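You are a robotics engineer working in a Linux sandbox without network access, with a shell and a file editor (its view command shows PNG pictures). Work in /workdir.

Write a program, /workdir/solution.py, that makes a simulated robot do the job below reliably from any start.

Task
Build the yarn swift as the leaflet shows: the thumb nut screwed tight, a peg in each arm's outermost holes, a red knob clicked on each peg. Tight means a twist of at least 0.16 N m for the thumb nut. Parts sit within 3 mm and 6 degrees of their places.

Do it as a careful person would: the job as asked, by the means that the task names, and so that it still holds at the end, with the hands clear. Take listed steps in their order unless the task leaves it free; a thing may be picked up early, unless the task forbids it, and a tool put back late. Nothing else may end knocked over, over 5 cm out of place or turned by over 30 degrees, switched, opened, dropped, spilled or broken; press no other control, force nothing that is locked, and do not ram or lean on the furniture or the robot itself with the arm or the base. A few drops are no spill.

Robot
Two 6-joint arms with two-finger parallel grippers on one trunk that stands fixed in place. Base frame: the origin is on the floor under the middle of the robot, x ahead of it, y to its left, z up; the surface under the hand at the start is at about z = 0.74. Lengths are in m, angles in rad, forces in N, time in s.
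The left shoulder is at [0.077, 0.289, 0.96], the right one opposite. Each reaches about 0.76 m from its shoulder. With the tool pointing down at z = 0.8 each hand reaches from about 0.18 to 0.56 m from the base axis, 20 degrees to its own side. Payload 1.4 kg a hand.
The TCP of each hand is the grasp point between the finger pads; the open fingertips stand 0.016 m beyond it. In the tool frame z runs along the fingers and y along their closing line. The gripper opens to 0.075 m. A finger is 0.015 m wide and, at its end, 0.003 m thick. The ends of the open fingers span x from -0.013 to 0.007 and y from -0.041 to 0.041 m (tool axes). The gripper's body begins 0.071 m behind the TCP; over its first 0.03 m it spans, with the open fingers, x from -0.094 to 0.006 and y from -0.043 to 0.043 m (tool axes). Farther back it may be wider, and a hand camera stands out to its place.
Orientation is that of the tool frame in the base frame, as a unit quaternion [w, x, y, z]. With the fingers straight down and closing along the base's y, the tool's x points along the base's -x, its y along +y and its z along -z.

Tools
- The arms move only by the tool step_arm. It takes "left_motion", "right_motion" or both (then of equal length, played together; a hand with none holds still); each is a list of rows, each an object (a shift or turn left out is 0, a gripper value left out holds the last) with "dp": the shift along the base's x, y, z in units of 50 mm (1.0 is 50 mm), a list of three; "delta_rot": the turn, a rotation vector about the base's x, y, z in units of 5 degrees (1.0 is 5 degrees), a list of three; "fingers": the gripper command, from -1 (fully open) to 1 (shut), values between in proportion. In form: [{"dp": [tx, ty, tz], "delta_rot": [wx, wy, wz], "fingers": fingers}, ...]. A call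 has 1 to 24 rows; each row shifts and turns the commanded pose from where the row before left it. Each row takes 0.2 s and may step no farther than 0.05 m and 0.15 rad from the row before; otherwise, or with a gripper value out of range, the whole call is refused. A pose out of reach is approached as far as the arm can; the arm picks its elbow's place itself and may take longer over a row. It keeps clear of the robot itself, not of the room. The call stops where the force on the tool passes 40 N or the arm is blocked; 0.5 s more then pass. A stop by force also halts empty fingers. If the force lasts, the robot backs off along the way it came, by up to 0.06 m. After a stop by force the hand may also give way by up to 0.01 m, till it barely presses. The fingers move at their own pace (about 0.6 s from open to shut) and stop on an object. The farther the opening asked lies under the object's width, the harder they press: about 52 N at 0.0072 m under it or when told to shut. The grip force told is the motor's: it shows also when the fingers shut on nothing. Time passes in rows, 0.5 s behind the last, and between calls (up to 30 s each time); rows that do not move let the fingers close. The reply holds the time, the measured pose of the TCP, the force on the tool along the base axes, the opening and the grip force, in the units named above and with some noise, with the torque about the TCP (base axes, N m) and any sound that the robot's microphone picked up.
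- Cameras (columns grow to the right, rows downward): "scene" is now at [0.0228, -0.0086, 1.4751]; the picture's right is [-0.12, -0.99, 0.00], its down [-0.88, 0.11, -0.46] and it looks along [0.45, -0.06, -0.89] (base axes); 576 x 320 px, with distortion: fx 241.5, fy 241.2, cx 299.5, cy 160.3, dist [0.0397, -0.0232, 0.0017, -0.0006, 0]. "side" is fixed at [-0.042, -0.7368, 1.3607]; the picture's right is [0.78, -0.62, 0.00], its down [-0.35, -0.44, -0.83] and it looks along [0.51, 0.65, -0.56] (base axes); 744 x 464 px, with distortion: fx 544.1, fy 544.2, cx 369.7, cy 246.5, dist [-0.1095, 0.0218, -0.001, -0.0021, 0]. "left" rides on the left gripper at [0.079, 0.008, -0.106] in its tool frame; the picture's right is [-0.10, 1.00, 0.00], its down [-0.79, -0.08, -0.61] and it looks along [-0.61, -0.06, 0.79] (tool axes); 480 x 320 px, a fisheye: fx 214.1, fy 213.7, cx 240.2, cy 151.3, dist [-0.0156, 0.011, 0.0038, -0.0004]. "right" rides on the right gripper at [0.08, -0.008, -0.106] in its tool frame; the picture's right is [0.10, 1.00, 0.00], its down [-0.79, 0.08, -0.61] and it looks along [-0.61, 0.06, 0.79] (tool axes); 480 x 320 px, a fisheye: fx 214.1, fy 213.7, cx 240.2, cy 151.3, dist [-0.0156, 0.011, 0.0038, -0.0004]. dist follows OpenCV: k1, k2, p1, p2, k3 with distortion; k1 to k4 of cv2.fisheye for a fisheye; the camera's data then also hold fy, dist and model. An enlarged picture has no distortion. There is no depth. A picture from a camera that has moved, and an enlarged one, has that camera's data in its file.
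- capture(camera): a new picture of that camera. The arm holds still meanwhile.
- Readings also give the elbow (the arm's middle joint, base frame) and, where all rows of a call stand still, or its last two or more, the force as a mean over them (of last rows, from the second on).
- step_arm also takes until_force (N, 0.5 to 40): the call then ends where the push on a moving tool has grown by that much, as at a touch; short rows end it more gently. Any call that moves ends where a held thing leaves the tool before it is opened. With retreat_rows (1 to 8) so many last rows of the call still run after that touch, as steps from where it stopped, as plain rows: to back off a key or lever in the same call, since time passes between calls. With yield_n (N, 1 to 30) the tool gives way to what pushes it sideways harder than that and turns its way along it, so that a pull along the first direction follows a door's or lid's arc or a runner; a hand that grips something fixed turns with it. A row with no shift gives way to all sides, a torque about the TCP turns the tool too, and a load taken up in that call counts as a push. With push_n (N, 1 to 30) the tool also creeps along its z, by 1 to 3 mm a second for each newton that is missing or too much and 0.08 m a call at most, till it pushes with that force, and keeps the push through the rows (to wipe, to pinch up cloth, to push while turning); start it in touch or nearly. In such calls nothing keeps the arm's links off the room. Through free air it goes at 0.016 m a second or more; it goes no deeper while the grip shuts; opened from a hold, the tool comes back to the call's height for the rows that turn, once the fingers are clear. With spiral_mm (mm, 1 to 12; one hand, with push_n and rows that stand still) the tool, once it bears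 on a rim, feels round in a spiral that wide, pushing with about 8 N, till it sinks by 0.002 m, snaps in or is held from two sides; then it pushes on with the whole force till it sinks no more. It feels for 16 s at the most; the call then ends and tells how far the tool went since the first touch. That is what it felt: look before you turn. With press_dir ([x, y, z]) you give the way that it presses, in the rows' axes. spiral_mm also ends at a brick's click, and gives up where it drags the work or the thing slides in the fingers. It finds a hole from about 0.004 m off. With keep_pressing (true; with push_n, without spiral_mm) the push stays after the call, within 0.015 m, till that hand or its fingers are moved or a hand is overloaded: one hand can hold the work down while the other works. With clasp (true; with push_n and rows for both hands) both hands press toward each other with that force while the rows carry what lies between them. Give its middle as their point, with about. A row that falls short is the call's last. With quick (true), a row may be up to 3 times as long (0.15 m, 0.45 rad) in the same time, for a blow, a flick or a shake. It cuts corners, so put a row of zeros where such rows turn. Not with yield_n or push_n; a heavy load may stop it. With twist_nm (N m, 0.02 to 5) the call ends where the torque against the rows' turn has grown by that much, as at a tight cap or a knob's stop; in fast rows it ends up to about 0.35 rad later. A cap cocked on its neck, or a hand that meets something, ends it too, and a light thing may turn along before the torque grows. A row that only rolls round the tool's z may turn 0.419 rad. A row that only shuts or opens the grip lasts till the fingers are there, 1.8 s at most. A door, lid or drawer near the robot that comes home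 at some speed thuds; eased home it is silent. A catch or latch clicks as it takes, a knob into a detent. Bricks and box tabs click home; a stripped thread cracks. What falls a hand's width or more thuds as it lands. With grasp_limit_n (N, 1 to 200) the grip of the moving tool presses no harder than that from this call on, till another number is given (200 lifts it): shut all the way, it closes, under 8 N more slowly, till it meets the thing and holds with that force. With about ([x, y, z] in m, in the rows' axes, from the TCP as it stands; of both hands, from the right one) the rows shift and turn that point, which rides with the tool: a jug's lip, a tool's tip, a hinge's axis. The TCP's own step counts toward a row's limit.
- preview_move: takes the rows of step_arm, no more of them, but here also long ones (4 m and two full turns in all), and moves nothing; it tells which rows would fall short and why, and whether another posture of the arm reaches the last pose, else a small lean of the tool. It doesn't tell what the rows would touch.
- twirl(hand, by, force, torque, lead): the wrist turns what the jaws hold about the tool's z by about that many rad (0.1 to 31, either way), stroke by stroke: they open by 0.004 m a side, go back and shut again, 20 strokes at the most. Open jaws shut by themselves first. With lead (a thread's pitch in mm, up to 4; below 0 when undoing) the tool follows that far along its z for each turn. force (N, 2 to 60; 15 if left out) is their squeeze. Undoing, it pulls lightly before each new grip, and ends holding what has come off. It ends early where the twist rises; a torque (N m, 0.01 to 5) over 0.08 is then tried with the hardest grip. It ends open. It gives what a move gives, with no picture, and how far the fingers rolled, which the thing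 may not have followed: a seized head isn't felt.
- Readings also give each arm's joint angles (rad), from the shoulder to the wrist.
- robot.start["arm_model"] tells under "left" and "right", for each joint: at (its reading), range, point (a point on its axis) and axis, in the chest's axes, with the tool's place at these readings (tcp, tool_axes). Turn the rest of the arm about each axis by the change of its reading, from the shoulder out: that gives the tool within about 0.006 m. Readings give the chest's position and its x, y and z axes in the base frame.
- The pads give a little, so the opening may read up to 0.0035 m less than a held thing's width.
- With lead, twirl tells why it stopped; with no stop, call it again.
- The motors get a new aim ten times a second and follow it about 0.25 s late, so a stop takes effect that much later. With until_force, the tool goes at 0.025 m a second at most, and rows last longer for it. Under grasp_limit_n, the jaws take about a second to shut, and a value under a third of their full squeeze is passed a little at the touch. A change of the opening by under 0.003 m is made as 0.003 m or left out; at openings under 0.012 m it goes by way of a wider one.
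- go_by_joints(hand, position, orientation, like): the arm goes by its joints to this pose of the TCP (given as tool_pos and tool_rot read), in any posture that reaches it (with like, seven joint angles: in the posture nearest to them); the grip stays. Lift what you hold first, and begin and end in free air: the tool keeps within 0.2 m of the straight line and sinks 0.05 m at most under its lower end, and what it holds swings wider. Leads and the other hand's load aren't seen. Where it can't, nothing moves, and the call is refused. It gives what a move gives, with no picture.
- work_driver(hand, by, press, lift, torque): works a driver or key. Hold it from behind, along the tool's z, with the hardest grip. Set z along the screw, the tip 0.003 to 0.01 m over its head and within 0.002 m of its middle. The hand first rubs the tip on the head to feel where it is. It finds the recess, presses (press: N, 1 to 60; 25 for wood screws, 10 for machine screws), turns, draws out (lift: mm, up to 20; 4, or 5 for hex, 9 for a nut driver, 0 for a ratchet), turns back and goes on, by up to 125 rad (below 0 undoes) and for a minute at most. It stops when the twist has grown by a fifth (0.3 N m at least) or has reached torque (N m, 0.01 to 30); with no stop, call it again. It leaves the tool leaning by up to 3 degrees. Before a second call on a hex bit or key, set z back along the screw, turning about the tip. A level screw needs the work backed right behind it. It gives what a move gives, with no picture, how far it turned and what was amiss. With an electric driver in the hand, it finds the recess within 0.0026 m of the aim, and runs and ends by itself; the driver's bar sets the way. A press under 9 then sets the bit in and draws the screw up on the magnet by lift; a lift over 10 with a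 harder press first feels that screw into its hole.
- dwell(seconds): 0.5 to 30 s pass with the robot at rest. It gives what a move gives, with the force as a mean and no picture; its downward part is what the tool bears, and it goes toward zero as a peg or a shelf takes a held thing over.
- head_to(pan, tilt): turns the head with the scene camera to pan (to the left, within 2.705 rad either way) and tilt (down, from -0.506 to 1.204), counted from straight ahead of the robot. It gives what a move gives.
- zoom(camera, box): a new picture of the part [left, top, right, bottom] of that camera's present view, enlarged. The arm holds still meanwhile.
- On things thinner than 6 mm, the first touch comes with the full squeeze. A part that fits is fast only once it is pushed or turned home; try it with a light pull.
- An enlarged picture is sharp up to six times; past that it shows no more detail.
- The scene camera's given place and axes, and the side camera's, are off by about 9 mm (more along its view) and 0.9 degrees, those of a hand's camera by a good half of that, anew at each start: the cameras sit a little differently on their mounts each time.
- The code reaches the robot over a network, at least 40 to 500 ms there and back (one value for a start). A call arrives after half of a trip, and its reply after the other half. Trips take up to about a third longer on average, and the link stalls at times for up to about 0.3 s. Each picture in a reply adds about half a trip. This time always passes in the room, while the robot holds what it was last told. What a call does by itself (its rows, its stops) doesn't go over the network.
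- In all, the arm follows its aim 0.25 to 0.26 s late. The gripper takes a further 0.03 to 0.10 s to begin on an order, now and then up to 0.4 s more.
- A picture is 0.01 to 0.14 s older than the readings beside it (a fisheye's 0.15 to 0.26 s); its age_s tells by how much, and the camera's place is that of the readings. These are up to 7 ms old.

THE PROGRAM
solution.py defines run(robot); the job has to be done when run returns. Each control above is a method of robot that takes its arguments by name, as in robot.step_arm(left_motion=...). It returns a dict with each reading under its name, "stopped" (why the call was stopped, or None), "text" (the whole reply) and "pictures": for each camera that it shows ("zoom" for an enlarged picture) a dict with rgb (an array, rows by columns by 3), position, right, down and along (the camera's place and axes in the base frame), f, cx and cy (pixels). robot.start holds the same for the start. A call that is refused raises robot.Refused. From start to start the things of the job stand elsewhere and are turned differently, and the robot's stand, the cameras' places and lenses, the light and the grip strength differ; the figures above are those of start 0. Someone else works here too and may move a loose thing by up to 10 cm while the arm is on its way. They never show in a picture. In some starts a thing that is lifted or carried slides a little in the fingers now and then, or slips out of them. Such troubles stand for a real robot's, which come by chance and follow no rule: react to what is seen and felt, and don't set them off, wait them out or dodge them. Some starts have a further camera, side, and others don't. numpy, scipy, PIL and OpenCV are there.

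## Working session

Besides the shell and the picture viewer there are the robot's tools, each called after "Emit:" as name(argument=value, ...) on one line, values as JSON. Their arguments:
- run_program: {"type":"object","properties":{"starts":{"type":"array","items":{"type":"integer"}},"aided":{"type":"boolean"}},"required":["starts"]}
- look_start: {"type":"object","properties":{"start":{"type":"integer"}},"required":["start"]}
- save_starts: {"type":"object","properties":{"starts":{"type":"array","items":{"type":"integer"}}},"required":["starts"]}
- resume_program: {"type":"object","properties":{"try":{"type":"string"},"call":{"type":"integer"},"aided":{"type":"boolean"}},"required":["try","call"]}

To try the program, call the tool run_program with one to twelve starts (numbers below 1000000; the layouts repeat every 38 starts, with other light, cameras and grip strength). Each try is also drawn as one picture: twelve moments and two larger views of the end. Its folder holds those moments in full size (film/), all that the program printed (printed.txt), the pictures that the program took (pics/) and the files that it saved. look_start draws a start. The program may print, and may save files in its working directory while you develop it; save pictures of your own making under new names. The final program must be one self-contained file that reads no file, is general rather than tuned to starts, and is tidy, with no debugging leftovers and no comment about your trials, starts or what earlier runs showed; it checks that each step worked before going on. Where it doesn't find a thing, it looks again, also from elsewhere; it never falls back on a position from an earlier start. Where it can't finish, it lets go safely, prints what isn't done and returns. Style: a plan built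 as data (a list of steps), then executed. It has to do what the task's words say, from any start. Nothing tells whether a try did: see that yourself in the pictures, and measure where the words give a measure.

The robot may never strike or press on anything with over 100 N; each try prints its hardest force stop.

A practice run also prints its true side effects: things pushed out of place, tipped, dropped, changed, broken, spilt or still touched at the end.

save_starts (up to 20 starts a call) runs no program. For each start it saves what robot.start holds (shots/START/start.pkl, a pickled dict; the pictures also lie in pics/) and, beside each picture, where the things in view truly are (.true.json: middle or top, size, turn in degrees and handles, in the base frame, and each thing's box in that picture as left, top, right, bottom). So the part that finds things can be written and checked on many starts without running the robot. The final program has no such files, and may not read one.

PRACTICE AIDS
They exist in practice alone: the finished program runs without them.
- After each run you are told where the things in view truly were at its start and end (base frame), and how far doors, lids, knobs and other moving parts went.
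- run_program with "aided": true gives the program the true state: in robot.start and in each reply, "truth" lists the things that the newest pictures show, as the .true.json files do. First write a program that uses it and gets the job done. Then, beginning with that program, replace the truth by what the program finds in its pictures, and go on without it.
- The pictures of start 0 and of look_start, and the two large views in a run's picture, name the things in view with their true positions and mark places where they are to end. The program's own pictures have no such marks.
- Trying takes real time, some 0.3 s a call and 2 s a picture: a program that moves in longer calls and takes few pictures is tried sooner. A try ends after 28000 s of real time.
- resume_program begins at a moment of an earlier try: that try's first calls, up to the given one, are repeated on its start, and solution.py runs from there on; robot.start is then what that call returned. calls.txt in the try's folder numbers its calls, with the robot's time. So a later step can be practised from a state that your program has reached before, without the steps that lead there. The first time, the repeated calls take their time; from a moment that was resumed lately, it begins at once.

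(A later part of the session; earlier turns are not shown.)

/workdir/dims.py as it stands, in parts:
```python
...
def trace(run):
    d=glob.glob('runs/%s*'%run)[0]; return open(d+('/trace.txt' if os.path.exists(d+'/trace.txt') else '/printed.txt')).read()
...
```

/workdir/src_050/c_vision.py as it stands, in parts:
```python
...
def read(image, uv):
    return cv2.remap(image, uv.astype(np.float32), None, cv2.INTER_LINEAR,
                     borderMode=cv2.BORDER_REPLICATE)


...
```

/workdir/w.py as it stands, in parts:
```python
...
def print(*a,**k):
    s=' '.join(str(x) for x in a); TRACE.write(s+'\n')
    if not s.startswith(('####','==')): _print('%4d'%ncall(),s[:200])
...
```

Emit:
run_program(starts=[28,29,30,31,32,33,34,35,36,37])

```text
start 28: the program ran to its end; ended at 1293 s after 744 calls; force stops 0; side effects: none; picture: runs/051_start28/film.png
truly, at the start (base frame, m): cross foot middle [0.555, 0.195, 0.758], turned -88.0 degrees; swift spacer middle [0.402, 0.134, 0.766], turned 27.0 degrees; thrust washer middle [0.475, 0.11, 0.76], turned -90.0 degrees; swift arm middle [0.625, 0.135, 0.758], turned -90.0 degrees; swift arm middle [0.625, -0.295, 0.758], turned -90.0 degrees; swift peg middle [0.54, -0.313, 0.796], turned -90.0 degrees; swift peg middle [0.54, -0.358, 0.796], turned -90.0 degrees; swift peg middle [0.54, -0.403, 0.796], turned -90.0 degrees; swift peg middle [0.54, -0.448, 0.796], turned -90.0 degrees; thumb nut middle [0.319, 0.102, 0.749], turned 116.0 degrees; peg knob middle [0.493, -0.446, 0.759], turned 108.0 degrees; peg knob middle [0.507, -0.237, 0.759], turned -128.0 degrees; peg knob middle [0.575, -0.345, 0.759], turned -152.0 degrees; peg knob middle [0.397, -0.249, 0.759], turned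 170.0 degrees; swift foot middle [0.485, -0.08, 0.794], turned -45.0 degrees; swift project board middle [0.495, -0.08, 0.753], turned -90.0 degrees
truly, at the end (base frame, m): cross foot middle [0.441, -0.084, 0.758], turned -47.0 degrees; swift spacer middle [0.441, -0.084, 0.784], turned -1.0 degrees; thrust washer middle [0.441, -0.084, 0.804], turned -92.0 degrees; swift arm middle [0.441, -0.084, 0.816], turned -136.0 degrees; swift arm middle [0.441, -0.084, 0.816], turned 136.0 degrees; swift peg middle [0.556, 0.027, 0.854], turned -122.0 degrees; swift peg middle [0.326, -0.196, 0.854], turned -166.0 degrees; swift peg middle [0.327, 0.027, 0.855], turned -137.0 degrees; swift peg middle [0.556, -0.197, 0.853], turned -135.0 degrees; thumb nut middle [0.441, -0.084, 0.836], turned 145.0 degrees; peg knob middle [0.556, 0.027, 0.901], turned 78.0 degrees; peg knob middle [0.326, -0.196, 0.901], turned -178.0 degrees; peg knob middle [0.556, -0.197, 0.9], turned 79.0 degrees; peg knob middle [0.327, 0.027, 0.902], turned 96.0 degrees; swift foot middle [0.441, -0.084, 0.794], turned 41.0 degrees
the upper arm did not go in; once more
the upper arm did not go in; once more
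The yarn swift is built.

start 29: the program ran to its end; ended at 1202 s after 705 calls; force stops 0; side effects: none; picture: runs/051_start29/film.png
truly, at the start (base frame, m): cross foot middle [0.555, 0.245, 0.758], turned -88.0 degrees; swift spacer middle [0.473, 0.316, 0.766], turned -96.0 degrees; thrust washer middle [0.475, 0.16, 0.76], turned -90.0 degrees; swift arm middle [0.625, 0.185, 0.758], turned -90.0 degrees; swift arm middle [0.625, -0.245, 0.758], turned -90.0 degrees; swift peg middle [0.54, -0.263, 0.796], turned -90.0 degrees; swift peg middle [0.54, -0.308, 0.796], turned -90.0 degrees; swift peg middle [0.54, -0.353, 0.796], turned -90.0 degrees; swift peg middle [0.54, -0.398, 0.796], turned -90.0 degrees; thumb nut middle [0.344, 0.053, 0.758], turned -20.0 degrees; peg knob middle [0.316, -0.208, 0.75], turned 47.0 degrees; peg knob middle [0.579, -0.17, 0.759], turned 106.0 degrees; peg knob middle [0.439, -0.419, 0.759], turned 115.0 degrees; peg knob middle [0.472, -0.167, 0.759], turned 38.0 degrees; swift foot middle [0.485, -0.03, 0.794], turned -45.0 degrees; swift project board middle [0.495, -0.03, 0.753], turned -90.0 degrees
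truly, at the end (base frame, m): cross foot middle [0.438, -0.028, 0.758], turned -106.0 degrees; swift spacer middle [0.438, -0.028, 0.784], turned -125.0 degrees; thrust washer middle [0.439, -0.028, 0.804], turned -125.0 degrees; swift arm middle [0.438, -0.028, 0.816], turned 164.0 degrees; swift arm middle [0.438, -0.028, 0.816], turned 74.0 degrees; swift peg middle [0.482, 0.126, 0.855], turned 106.0 degrees; swift peg middle [0.593, -0.071, 0.854], turned 152.0 degrees; swift peg middle [0.395, -0.183, 0.853], turned 162.0 degrees; swift peg middle [0.284, 0.015, 0.854], turned 129.0 degrees; thumb nut middle [0.438, -0.028, 0.836], turned -43.0 degrees; peg knob middle [0.284, 0.015, 0.901], turned -87.0 degrees; peg knob middle [0.395, -0.183, 0.9], turned -117.0 degrees; peg knob middle [0.481, 0.126, 0.902], turned -9.0 degrees; peg knob middle [0.593, -0.071, 0.901], turned -124.0 degrees
truly, parts that move: second right window handle turns from 0 (shut) to 90 (open) degrees: 0 at the start, 0 to 0 on the way, 0 at the end
The yarn swift is built.

start 30: the program ran to its end; ended at 1056 s after 691 calls; force stops 0; side effects: none; picture: runs/051_start30/film.png
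truly, at the start (base frame, m): cross foot middle [0.455, 0.295, 0.758], turned -88.0 degrees; swift spacer middle [0.263, 0.314, 0.766], turned 11.0 degrees; thrust washer middle [0.375, 0.21, 0.76], turned -90.0 degrees; swift arm middle [0.525, 0.235, 0.758], turned -90.0 degrees; swift arm middle [0.525, -0.195, 0.758], turned -90.0 degrees; swift peg middle [0.44, -0.212, 0.796], turned -90.0 degrees; swift peg middle [0.44, -0.257, 0.796], turned -90.0 degrees; swift peg middle [0.44, -0.302, 0.796], turned -90.0 degrees; swift peg middle [0.44, -0.347, 0.796], turned -90.0 degrees; thumb nut middle [0.247, -0.092, 0.758], turned -119.0 degrees; peg knob middle [0.293, -0.197, 0.759], turned 175.0 degrees; peg knob middle [0.311, -0.11, 0.759], turned -91.0 degrees; peg knob middle [0.242, 0.071, 0.759], turned 69.0 degrees; peg knob middle [0.31, -0.36, 0.759], turned -124.0 degrees; swift foot middle [0.385, 0.02, 0.794], turned -45.0 degrees; swift project board middle [0.395, 0.02, 0.753], turned -90.0 degrees
truly, at the end (base frame, m): cross foot middle [0.387, 0.021, 0.758], turned 26.0 degrees; swift spacer middle [0.388, 0.02, 0.784], turned 36.0 degrees; thrust washer middle [0.388, 0.02, 0.804], turned -99.0 degrees; swift arm middle [0.388, 0.02, 0.816], turned 113.0 degrees; swift arm middle [0.388, 0.021, 0.816], turned 23.0 degrees; swift peg middle [0.451, -0.127, 0.854], turned 128.0 degrees; swift peg middle [0.325, 0.168, 0.854], turned 115.0 degrees; swift peg middle [0.536, 0.084, 0.853], turned 142.0 degrees; swift peg middle [0.241, -0.043, 0.855], turned 68.0 degrees; thumb nut middle [0.388, 0.021, 0.836], turned -143.0 degrees; peg knob middle [0.325, 0.168, 0.901], turned -105.0 degrees; peg knob middle [0.451, -0.127, 0.901],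 turned -22.0 degrees; peg knob middle [0.241, -0.043, 0.902], turned -170.0 degrees; peg knob middle [0.536, 0.084, 0.9], turned 24.0 degrees; red jumper middle [0.433, -0.649, 0.767], its own corners (two of the hem, then the upper outer ends) [[0.442, -0.556, 0.745], [0.486, -0.761, 0.742], [0.423, -0.67, 0.741], [0.411, -0.657, 0.741]], the middle of its top edge [0.505, -0.673, 0.742], 15% lying open; swift foot middle [0.388, 0.021, 0.794], turned -65.0 degrees
The yarn swift is built.

start 31: the program ran to its end; ended at 1167 s after 720 calls; force stops 0; side effects: none; picture: runs/051_start31/film.png
truly, at the start (base frame, m): cross foot middle [0.505, 0.345, 0.758], turned -88.0 degrees; swift spacer middle [0.329, 0.241, 0.766], turned -22.0 degrees; thrust washer middle [0.425, 0.26, 0.76], turned -90.0 degrees; swift arm middle [0.575, 0.285, 0.758], turned -90.0 degrees; swift arm middle [0.575, -0.145, 0.758], turned -90.0 degrees; swift peg middle [0.49, -0.162, 0.796], turned -90.0 degrees; swift peg middle [0.49, -0.207, 0.796], turned -90.0 degrees; swift peg middle [0.49, -0.252, 0.796], turned -90.0 degrees; swift peg middle [0.49, -0.297, 0.796], turned -90.0 degrees; thumb nut middle [0.33, 0.328, 0.758], turned -166.0 degrees; peg knob middle [0.293, -0.024, 0.759], turned -101.0 degrees; peg knob middle [0.317, -0.213, 0.759], turned -57.0 degrees; peg knob middle [0.45, -0.293, 0.759], turned -167.0 degrees; peg knob middle [0.387, -0.068, 0.759], turned -26.0 degrees; swift foot middle [0.435, 0.07, 0.794], turned -45.0 degrees; swift project board middle [0.445, 0.07, 0.753], turned -90.0 degrees
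truly, at the end (base frame, m): cross foot middle [0.412, 0.098, 0.758], turned -135.0 degrees; swift spacer middle [0.411, 0.098, 0.784], turned -40.0 degrees; thrust washer middle [0.412, 0.098, 0.804], turned -113.0 degrees; swift arm middle [0.412, 0.099, 0.816], turned -45.0 degrees; swift arm middle [0.412, 0.098, 0.816], turned -135.0 degrees; swift peg middle [0.525, -0.014, 0.854], turned -79.0 degrees; swift peg middle [0.525, 0.212, 0.855], turned 121.0 degrees; swift peg middle [0.298, 0.211, 0.854], turned -147.0 degrees; swift peg middle [0.299, -0.015, 0.853], turned -31.0 degrees; thumb nut middle [0.412, 0.098, 0.836], turned 164.0 degrees; peg knob middle [0.298, 0.211, 0.901], turned 170.0 degrees; peg knob middle [0.299, -0.015, 0.9], turned -24.0 degrees; peg knob middle [0.525, -0.014, 0.901], turned 14.0 degrees; peg knob middle [0.524, 0.212, 0.902], turned 168.0 degrees; swift foot middle [0.412, 0.098, 0.794], turned -46.0 degrees; red jumper middle [0.483, -0.599, 0.767], its own corners (two of the hem, then the upper outer ends) [[0.492, -0.506, 0.745], [0.536, -0.711, 0.742], [0.473, -0.62, 0.741], [0.461, -0.607, 0.741]], the middle of its top edge [0.555, -0.623, 0.742], 15% lying open
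lap the other arm over it: the upper arm has left the fingers
the nut did not go in; once more
The yarn swift is built.

start 32: the program ran to its end; ended at 1175 s after 627 calls; force stops 0; side effects: none; picture: runs/051_start32/film.png
truly, at the start (base frame, m): cross foot middle [0.505, 0.345, 0.758], turned -88.0 degrees; swift spacer middle [0.417, 0.438, 0.766], turned -173.0 degrees; thrust washer middle [0.425, 0.26, 0.76], turned -90.0 degrees; swift arm middle [0.575, 0.285, 0.758], turned -90.0 degrees; swift arm middle [0.575, -0.145, 0.758], turned -90.0 degrees; swift peg middle [0.49, -0.162, 0.796], turned -90.0 degrees; swift peg middle [0.49, -0.207, 0.796], turned -90.0 degrees; swift peg middle [0.49, -0.252, 0.796], turned -90.0 degrees; swift peg middle [0.49, -0.297, 0.796], turned -90.0 degrees; thumb nut middle [0.316, 0.254, 0.758], turned -128.0 degrees; peg knob middle [0.443, -0.061, 0.759], turned -85.0 degrees; peg knob middle [0.457, -0.103, 0.759], turned 80.0 degrees; peg knob middle [0.387, -0.225, 0.759], turned -73.0 degrees; peg knob middle [0.415, -0.356, 0.75], turned -19.0 degrees; swift foot middle [0.435, 0.07, 0.794], turned -45.0 degrees; red jumper middle [0.483, -0.599, 0.767], its own corners (two of the hem, then the upper outer ends) [[0.492, -0.506, 0.745], [0.536, -0.711, 0.742], [0.473, -0.62, 0.741], [0.461, -0.607, 0.741]], the middle of its top edge [0.555, -0.623, 0.742], 15% lying open
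truly, at the end (base frame, m): cross foot middle [0.393, 0.075, 0.758], turned -137.0 degrees; swift spacer middle [0.394, 0.075, 0.784], turned 129.0 degrees; thrust washer middle [0.394, 0.075, 0.804], turned -96.0 degrees; swift arm middle [0.393, 0.075, 0.816], turned 135.0 degrees; swift arm middle [0.394, 0.075, 0.816], turned -135.0 degrees; swift peg middle [0.506, -0.039, 0.854], turned -77.0 degrees; swift peg middle [0.508, 0.188, 0.853], turned 122.0 degrees; swift peg middle [0.281, 0.189, 0.854], turned -135.0 degrees; swift peg middle [0.28, -0.037, 0.855], turned -51.0 degrees; thumb nut middle [0.393, 0.075, 0.836], turned -151.0 degrees; peg knob middle [0.506, -0.039, 0.901], turned 135.0 degrees; peg knob middle [0.28, -0.037, 0.902], turned -136.0 degrees; peg knob middle [0.508, 0.188, 0.9], turned 137.0 degrees; peg knob middle [0.281, 0.189, 0.901], turned 119.0 degrees; red jumper middle [0.483, -0.599, 0.767], its own corners (two of the hem, then the upper outer ends) [[0.492, -0.506, 0.745], [0.536, -0.711, 0.742], [0.473, -0.62, 0.741], [0.461, -0.607, 0.741]], the middle of its top edge [0.555, -0.623, 0.742], 15% lying open; swift foot middle [0.393, 0.075, 0.794], turned -48.0 degrees
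The yarn swift is built.

start 33: the program ran to its end; ended at 1151 s after 699 calls; force stops 0; side effects: none; picture: runs/051_start33/film.png
truly, at the start (base frame, m): cross foot middle [0.505, 0.245, 0.758], turned -88.0 degrees; swift spacer middle [0.268, 0.267, 0.762], turned -160.0 degrees; thrust washer middle [0.425, 0.16, 0.76], turned -90.0 degrees; swift arm middle [0.592, 0.266, 0.758], turned 93.0 degrees; swift arm middle [0.575, -0.245, 0.758], turned -90.0 degrees; swift peg middle [0.49, -0.262, 0.796], turned -90.0 degrees; swift peg middle [0.49, -0.307, 0.796], turned -90.0 degrees; swift peg middle [0.49, -0.352, 0.796], turned -90.0 degrees; swift peg middle [0.49, -0.397, 0.796], turned -90.0 degrees; thumb nut middle [0.356, 0.137, 0.758], turned 151.0 degrees; peg knob middle [0.412, -0.496, 0.752], turned -168.0 degrees; peg knob middle [0.48, -0.454, 0.75], turned -127.0 degrees; peg knob middle [0.274, -0.09, 0.754], turned 163.0 degrees; peg knob middle [0.339, -0.223, 0.759], turned 141.0 degrees; swift foot middle [0.435, -0.03, 0.794], turned -45.0 degrees; swift project board middle [0.445, -0.03, 0.753], turned -90.0 degrees
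truly, at the end (base frame, m): cross foot middle [0.388, -0.032, 0.758], turned 59.0 degrees; swift spacer middle [0.388, -0.032, 0.784], turned 97.0 degrees; thrust washer middle [0.388, -0.032, 0.804], turned -114.0 degrees; swift arm middle [0.388, -0.032, 0.816], turned -30.0 degrees; swift arm middle [0.388, -0.032, 0.816], turned 59.0 degrees; swift peg middle [0.471, 0.105, 0.855], turned 116.0 degrees; swift peg middle [0.527, -0.111, 0.854], turned 149.0 degrees; swift peg middle [0.305, -0.169, 0.853], turned 136.0 degrees; swift peg middle [0.249, 0.047, 0.854], turned 120.0 degrees; thumb nut middle [0.388, -0.032, 0.836], turned 129.0 degrees; peg knob middle [0.249, 0.047, 0.901], turned -69.0 degrees; peg knob middle [0.527, -0.111, 0.901], turned -156.0 degrees; peg knob middle [0.47, 0.105, 0.902], turned 8.0 degrees; peg knob middle [0.305, -0.17, 0.9], turned -61.0 degrees; swift foot middle [0.388, -0.032, 0.794], turned -32.0 degrees
The yarn swift is built.

start 34: the program ran to its end; ended at 1395 s after 726 calls; force stops 0; side effects: none; picture: runs/051_start34/film.png
truly, at the start (base frame, m): cross foot middle [0.505, 0.245, 0.758], turned -88.0 degrees; swift spacer middle [0.291, 0.179, 0.766], turned 146.0 degrees; thrust washer middle [0.425, 0.16, 0.76], turned -90.0 degrees; swift arm middle [0.575, 0.185, 0.758], turned -90.0 degrees; swift arm middle [0.575, -0.245, 0.758], turned -90.0 degrees; swift peg middle [0.49, -0.263, 0.796], turned -90.0 degrees; swift peg middle [0.49, -0.308, 0.796], turned -90.0 degrees; swift peg middle [0.49, -0.353, 0.796], turned -90.0 degrees; swift peg middle [0.49, -0.398, 0.796], turned -90.0 degrees; thumb nut middle [0.287, 0.098, 0.758], turned -23.0 degrees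; peg knob middle [0.311, -0.25, 0.759], turned 25.0 degrees; peg knob middle [0.45, -0.195, 0.759], turned 156.0 degrees; peg knob middle [0.323, -0.356, 0.759], turned -112.0 degrees; peg knob middle [0.398, -0.178, 0.759], turned -55.0 degrees; swift foot middle [0.435, -0.03, 0.794], turned -45.0 degrees; swift project board middle [0.445, -0.03, 0.753], turned -90.0 degrees
truly, at the end (base frame, m): cross foot middle [0.391, -0.027, 0.758], turned -149.0 degrees; swift spacer middle [0.391, -0.026, 0.784], turned 128.0 degrees; thrust washer middle [0.391, -0.027, 0.804], turned -106.0 degrees; swift arm middle [0.392, -0.027, 0.816], turned -58.0 degrees; swift arm middle [0.392, -0.027, 0.816], turned -149.0 degrees; swift peg middle [0.477, -0.162, 0.854], turned -70.0 degrees; swift peg middle [0.254, -0.109, 0.855], turned -40.0 degrees; swift peg middle [0.305, 0.108, 0.854], turned -13.0 degrees; swift peg middle [0.529, 0.056, 0.853], turned -28.0 degrees; thumb nut middle [0.391, -0.027, 0.836], turned -15.0 degrees; peg knob middle [0.477, -0.162, 0.901], turned 154.0 degrees; peg knob middle [0.529, 0.056, 0.9], turned 145.0 degrees; peg knob middle [0.255, -0.109, 0.902], turned -54.0 degrees; peg knob middle [0.305, 0.108, 0.901], turned 18.0 degrees; swift foot middle [0.391, -0.027, 0.794], turned 120.0 degrees
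truly, parts that move: second right window handle turns from 0 (shut) to 90 (open) degrees: 0 at the start, 0 to 0 on the way, 0 at the end
The yarn swift is built.

start 35: the program ran to its end; ended at 1040 s after 692 calls; force stops 0; side effects: none; picture: runs/051_start35/film.png
truly, at the start (base frame, m): cross foot middle [0.455, 0.245, 0.758], turned -88.0 degrees; swift spacer middle [0.257, 0.154, 0.766], turned 132.0 degrees; thrust washer middle [0.375, 0.16, 0.76], turned -90.0 degrees; swift arm middle [0.525, 0.185, 0.758], turned -90.0 degrees; swift arm middle [0.525, -0.245, 0.758], turned -90.0 degrees; swift peg middle [0.44, -0.262, 0.796], turned -90.0 degrees; swift peg middle [0.44, -0.307, 0.796], turned -90.0 degrees; swift peg middle [0.44, -0.352, 0.796], turned -90.0 degrees; swift peg middle [0.44, -0.397, 0.796], turned -90.0 degrees; thumb nut middle [0.279, 0.222, 0.758], turned -84.0 degrees; peg knob middle [0.217, -0.064, 0.75], turned -135.0 degrees; peg knob middle [0.283, -0.188, 0.759], turned -118.0 degrees; peg knob middle [0.255, -0.123, 0.759], turned -97.0 degrees; peg knob middle [0.429, -0.438, 0.759], turned 124.0 degrees; swift foot middle [0.385, -0.03, 0.794], turned -45.0 degrees; swift project board middle [0.395, -0.03, 0.753], turned -90.0 degrees
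truly, at the end (base frame, m): cross foot middle [0.367, -0.045, 0.758], turned 59.0 degrees; swift spacer middle [0.368, -0.045, 0.784], turned 87.0 degrees; thrust washer middle [0.368, -0.045, 0.804], turned -93.0 degrees; swift arm middle [0.367, -0.045, 0.816], turned 147.0 degrees; swift arm middle [0.367, -0.046, 0.816], turned 57.0 degrees; swift peg middle [0.281, -0.181, 0.853], turned -179.0 degrees; swift peg middle [0.453, 0.089, 0.855], turned 115.0 degrees; swift peg middle [0.233, 0.04, 0.854], turned 117.0 degrees; swift peg middle [0.502, -0.132, 0.854], turned 163.0 degrees; thumb nut middle [0.367, -0.045, 0.836], turned -120.0 degrees; peg knob middle [0.502, -0.132, 0.901], turned 43.0 degrees; peg knob middle [0.233, 0.04, 0.901], turned -36.0 degrees; peg knob middle [0.453, 0.089, 0.902], turned 87.0 degrees; peg knob middle [0.281, -0.181, 0.9], turned -11.0 degrees; red jumper middle [0.433, -0.699, 0.767], its own corners (two of the hem, then the upper outer ends) [[0.442, -0.606, 0.745], [0.486, -0.811, 0.742], [0.423, -0.72, 0.741], [0.411, -0.707, 0.741]], the middle of its top edge [0.505, -0.723, 0.742], 15% lying open; swift foot middle [0.367, -0.045, 0.794], turned -32.0 degrees
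The yarn swift is built.

start 36: the program ran to its end; ended at 1125 s after 672 calls; force stops 0; side effects: none; picture: runs/051_start36/film.png
truly, at the start (base frame, m): cross foot middle [0.555, 0.245, 0.758], turned -88.0 degrees; swift spacer middle [0.344, 0.117, 0.766], turned 69.0 degrees; thrust washer middle [0.475, 0.16, 0.76], turned -90.0 degrees; swift arm middle [0.625, 0.185, 0.758], turned -90.0 degrees; swift arm middle [0.625, -0.245, 0.758], turned -90.0 degrees; swift peg middle [0.54, -0.263, 0.796], turned -90.0 degrees; swift peg middle [0.54, -0.308, 0.796], turned -90.0 degrees; swift peg middle [0.54, -0.353, 0.796], turned -90.0 degrees; swift peg middle [0.54, -0.398, 0.796], turned -90.0 degrees; thumb nut middle [0.449, 0.268, 0.758], turned 101.0 degrees; peg knob middle [0.564, -0.214, 0.759], turned 131.0 degrees; peg knob middle [0.316, -0.068, 0.75], turned 109.0 degrees; peg knob middle [0.367, -0.165, 0.759], turned -102.0 degrees; peg knob middle [0.486, -0.434, 0.759], turned -61.0 degrees; swift foot middle [0.485, -0.03, 0.794], turned -45.0 degrees; swift project board middle [0.495, -0.03, 0.753], turned -90.0 degrees
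truly, at the end (base frame, m): cross foot middle [0.444, -0.031, 0.758], turned -115.0 degrees; swift spacer middle [0.444, -0.032, 0.784], turned 46.0 degrees; thrust washer middle [0.444, -0.031, 0.804], turned -89.0 degrees; swift arm middle [0.445, -0.031, 0.816], turned 157.0 degrees; swift arm middle [0.445, -0.031, 0.816], turned 67.0 degrees; swift peg middle [0.506, 0.117, 0.853], turned 123.0 degrees; swift peg middle [0.592, -0.093, 0.854], turned 156.0 degrees; swift peg middle [0.383, -0.179, 0.855], turned 108.0 degrees; swift peg middle [0.297, 0.03, 0.854], turned 111.0 degrees; thumb nut middle [0.444, -0.031, 0.836], turned 64.0 degrees; peg knob middle [0.383, -0.179, 0.902], turned -98.0 degrees; peg knob middle [0.592, -0.093, 0.901], turned -109.0 degrees; peg knob middle [0.297, 0.03, 0.901], turned -76.0 degrees; peg knob middle [0.506, 0.117, 0.9], turned 165.0 degrees
truly, parts that move: second right window handle turns from 0 (shut) to 90 (open) degrees: 0 at the start, 0 to 0 on the way, 0 at the end
The yarn swift is built.

start 37: the program ran to its end; ended at 1112 s after 713 calls; force stops 0; side effects: none; picture: runs/051_start37/film.png
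truly, at the start (base frame, m): cross foot middle [0.505, 0.245, 0.758], turned -88.0 degrees; swift spacer middle [0.319, 0.272, 0.766], turned 4.0 degrees; thrust washer middle [0.425, 0.16, 0.76], turned -90.0 degrees; swift arm middle [0.575, 0.185, 0.758], turned -90.0 degrees; swift arm middle [0.575, -0.245, 0.758], turned -90.0 degrees; swift peg middle [0.49, -0.262, 0.796], turned -90.0 degrees; swift peg middle [0.49, -0.307, 0.796], turned -90.0 degrees; swift peg middle [0.49, -0.352, 0.796], turned -90.0 degrees; swift peg middle [0.49, -0.397, 0.796], turned -90.0 degrees; thumb nut middle [0.306, 0.101, 0.758], turned 32.0 degrees; peg knob middle [0.516, -0.222, 0.759], turned -179.0 degrees; peg knob middle [0.378, -0.304, 0.759], turned 77.0 degrees; peg knob middle [0.304, -0.201, 0.759], turned -21.0 degrees; peg knob middle [0.322, -0.293, 0.759], turned -61.0 degrees; swift foot middle [0.435, -0.03, 0.794], turned -45.0 degrees; swift project board middle [0.445, -0.03, 0.753], turned -90.0 degrees
truly, at the end (base frame, m): cross foot middle [0.388, -0.033, 0.758], turned 54.0 degrees; swift spacer middle [0.388, -0.034, 0.784], turned -51.0 degrees; thrust washer middle [0.388, -0.034, 0.804], turned -96.0 degrees; swift arm middle [0.388, -0.034, 0.816], turned 142.0 degrees; swift arm middle [0.388, -0.034, 0.816], turned 52.0 degrees; swift peg middle [0.486, 0.093, 0.854], turned 126.0 degrees; swift peg middle [0.515, -0.131, 0.854], turned 159.0 degrees; swift peg middle [0.291, -0.161, 0.854], turned 161.0 degrees; swift peg middle [0.262, 0.064, 0.854], turned 128.0 degrees; thumb nut middle [0.388, -0.033, 0.836], turned 26.0 degrees; peg knob middle [0.515, -0.131, 0.901], turned 56.0 degrees; peg knob middle [0.486, 0.093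, 0.901], turned -65.0 degrees; peg knob middle [0.262, 0.064, 0.901], turned -67.0 degrees; peg knob middle [0.291, -0.161, 0.901], turned 45.0 degrees; swift foot middle [0.388, -0.033, 0.794], turned -37.0 degrees
click knob 3 onto a peg: the knob cannot be lined up from here
The yarn swift is built.
```

View /workdir/runs/051_start28/film.png

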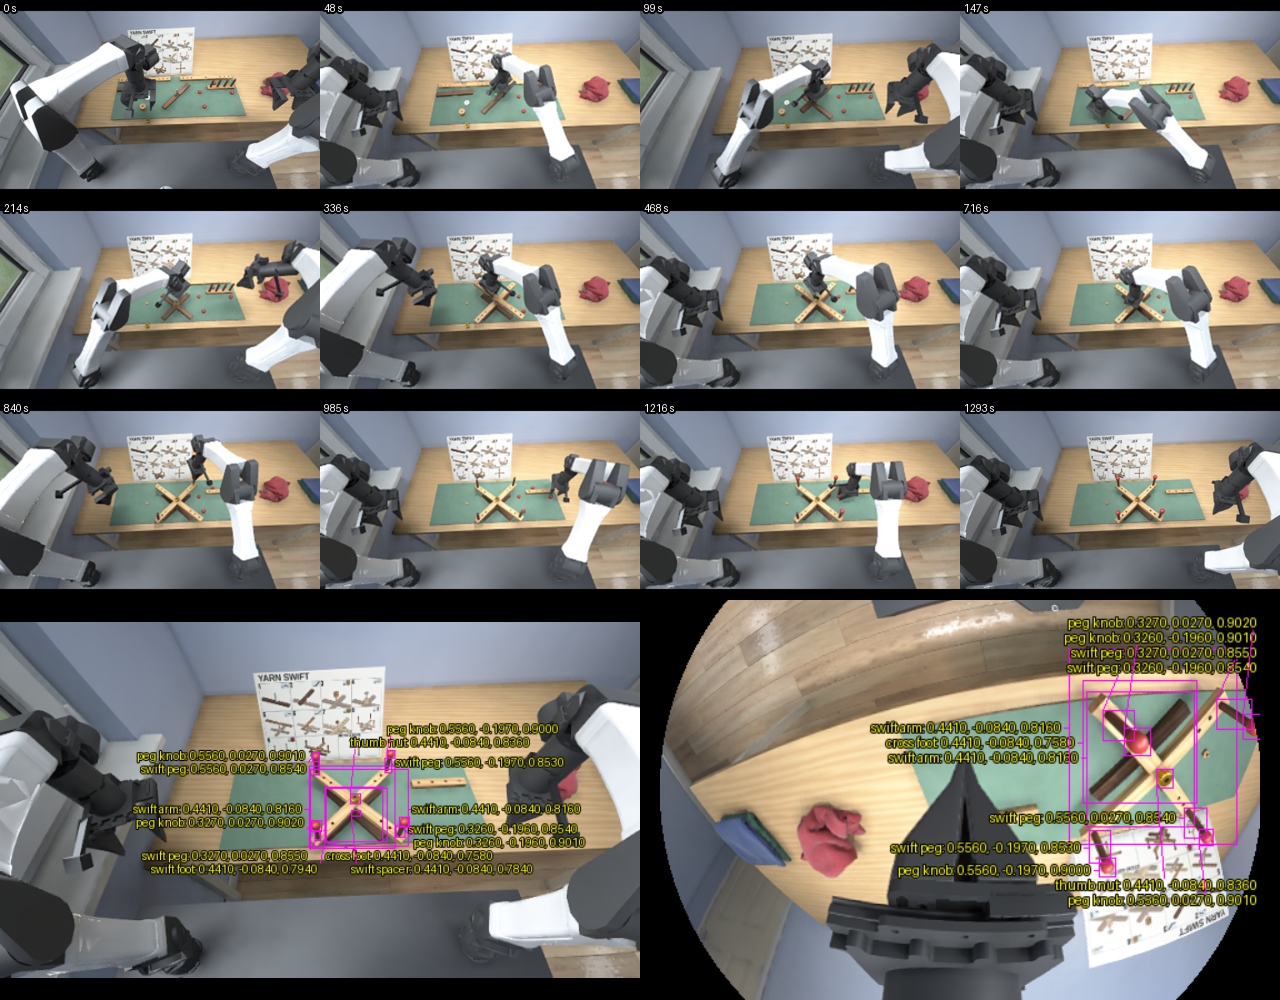

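```bash
cd /workdir && ls runs/051_start28 | head -20; cat > t82.py <<'E'
import glob,re,sys,numpy as np
for d in sorted(sum((glob.glob('runs/%s*'%r) for r in sys.argv[1:]),[])):
    L=open(d+'/trace.txt').read().split('\n')
    a=max(i for i,l in enumerate(L) if re.match(r'\s*\d+\s+screw',l)); b=min(i for i,l in enumerate(L) if 'done: screw' in l)
    P=[(int(m.group(1)),float(m.group(2))) for l in L[a:b] for m in [re.search(r'push (\d+) .* tz (-?[\d.]+)',l)] if m]
    idle=np.median([t for p,t in P if p==9][:-1])
    print(d[5:],'idle %.2f'%idle,'last',[round(t-idle,2) for p,t in P[-6:]],[p for p,t in P[-6:]].count(17))
E
python3 t82.py 049 050
```

```text
calls.txt
film
film.png
pics
printed.txt
solution.py
049_start76 idle 0.08 last [np.float64(0.01), np.float64(0.0), np.float64(0.0), np.float64(0.14), np.float64(0.26), np.float64(0.36)] 2
049_start77 idle 0.07 last [np.float64(-0.01), np.float64(0.04), np.float64(-0.02), np.float64(-0.03), np.float64(0.16), np.float64(0.29)] 1
049_start78 idle 0.08 last [np.float64(0.0), np.float64(0.0), np.float64(0.02), np.float64(0.09), np.float64(0.23), np.float64(0.37)] 1
049_start79 idle 0.08 last [np.float64(0.02), np.float64(-0.03), np.float64(-0.02), np.float64(0.16), np.float64(0.26), np.float64(0.32)] 2
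049_start80 idle 0.08 last [np.float64(-0.02), np.float64(-0.01), np.float64(-0.04), np.float64(-0.01), np.float64(0.23), np.float64(0.33)] 1
049_start81 idle 0.09 last [np.float64(-0.04), np.float64(0.01), np.float64(-0.01), np.float64(-0.01), np.float64(0.16), np.float64(0.28)] 1
049_start82 idle 0.09 last [np.float64(-0.01), np.float64(-0.03), np.float64(0.01), np.float64(0.02), np.float64(0.19), np.float64(0.3)] 1
049_start84 idle 0.08 last [np.float64(0.02), np.float64(-0.0), np.float64(-0.0), np.float64(-0.03), np.float64(0.22), np.float64(0.36)] 1
049_start85 idle 0.08 last [np.float64(0.03), np.float64(0.04), np.float64(0.01), np.float64(-0.02), np.float64(0.01), np.float64(0.27)] 0
049_start86 idle 0.08 last [np.float64(-0.01), np.float64(-0.01), np.float64(0.01), np.float64(0.0), np.float64(0.19), np.float64(0.29)] 1
049_start87 idle 0.08 last [np.float64(0.0), np.float64(0.05), np.float64(0.02), np.float64(0.02), np.float64(0.24), np.float64(0.29)] 1
049_start88 idle 0.09 last [np.float64(-0.01), np.float64(0.02), np.float64(-0.02), np.float64(0.18), np.float64(0.24), np.float64(0.35)] 2
050_start100 idle 0.08 last [np.float64(0.01), np.float64(0.01), np.float64(0.01), np.float64(0.14), np.float64(0.24), np.float64(0.34)] 2
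050_start89 idle 0.10 last [np.float64(-0.04), np.float64(-0.01), np.float64(0.11), np.float64(0.26), np.float64(0.14), np.float64(0.3)] 1
050_start90 idle 0.09 last [np.float64(-0.04), np.float64(0.01), np.float64(0.01), np.float64(0.07), np.float64(0.22), np.float64(0.38)] 1
050_start91 idle 0.07 last [np.float64(0.01), np.float64(0.01), np.float64(0.0), np.float64(0.02), np.float64(0.16), np.float64(0.39)] 1
050_start92 idle 0.08 last [np.float64(0.01), np.float64(0.03), np.float64(-0.05), np.float64(-0.02), np.float64(0.16), np.float64(0.3)] 1
050_start93 idle 0.09 last [np.float64(-0.01), np.float64(0.02), np.float64(0.02), np.float64(0.02), np.float64(0.2), np.float64(0.31)] 1
050_start94 idle 0.09 last [np.float64(0.01), np.float64(-0.03), np.float64(0.01), np.float64(0.0), np.float64(0.19), np.float64(0.3)] 1
050_start95 idle 0.10 last [np.float64(0.02), np.float64(0.01), np.float64(0.01), np.float64(-0.01), np.float64(0.16), np.float64(0.29)] 1
050_start96 idle 0.08 last [np.float64(0.01), np.float64(0.01), np.float64(-0.02), np.float64(0.01), np.float64(0.24), np.float64(0.43)] 1
050_start97 idle 0.08 last [np.float64(-0.02), np.float64(0.02), np.float64(-0.02), np.float64(0.13), np.float64(0.24), np.float64(0.3)] 2
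050_start98 idle 0.09 last [np.float64(-0.06), np.float64(0.01), np.float64(0.18), np.float64(0.26), np.float64(0.19), np.float64(0.34)] 3
050_start99 idle 0.08 last [np.float64(-0.01), np.float64(0.02), np.float64(-0.01), np.float64(-0.03), np.float64(0.15), np.float64(0.32)] 1
```

View /workdir/runs/051_start31/film.png

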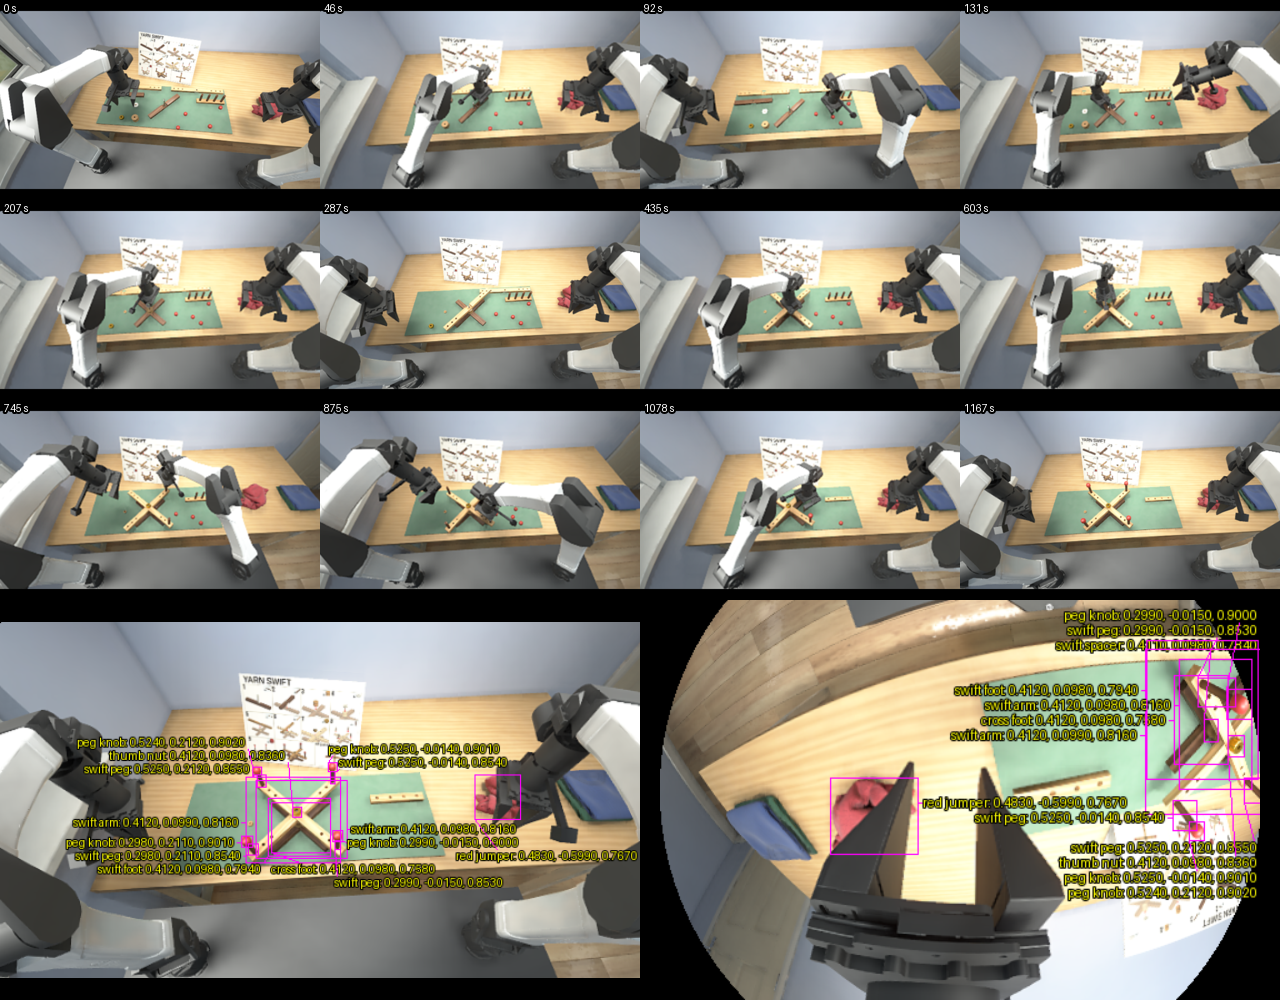

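```bash
cd /workdir && cmp solution.py runs/051_start31/solution.py && echo "same as tested"
```

```text
same as tested
```

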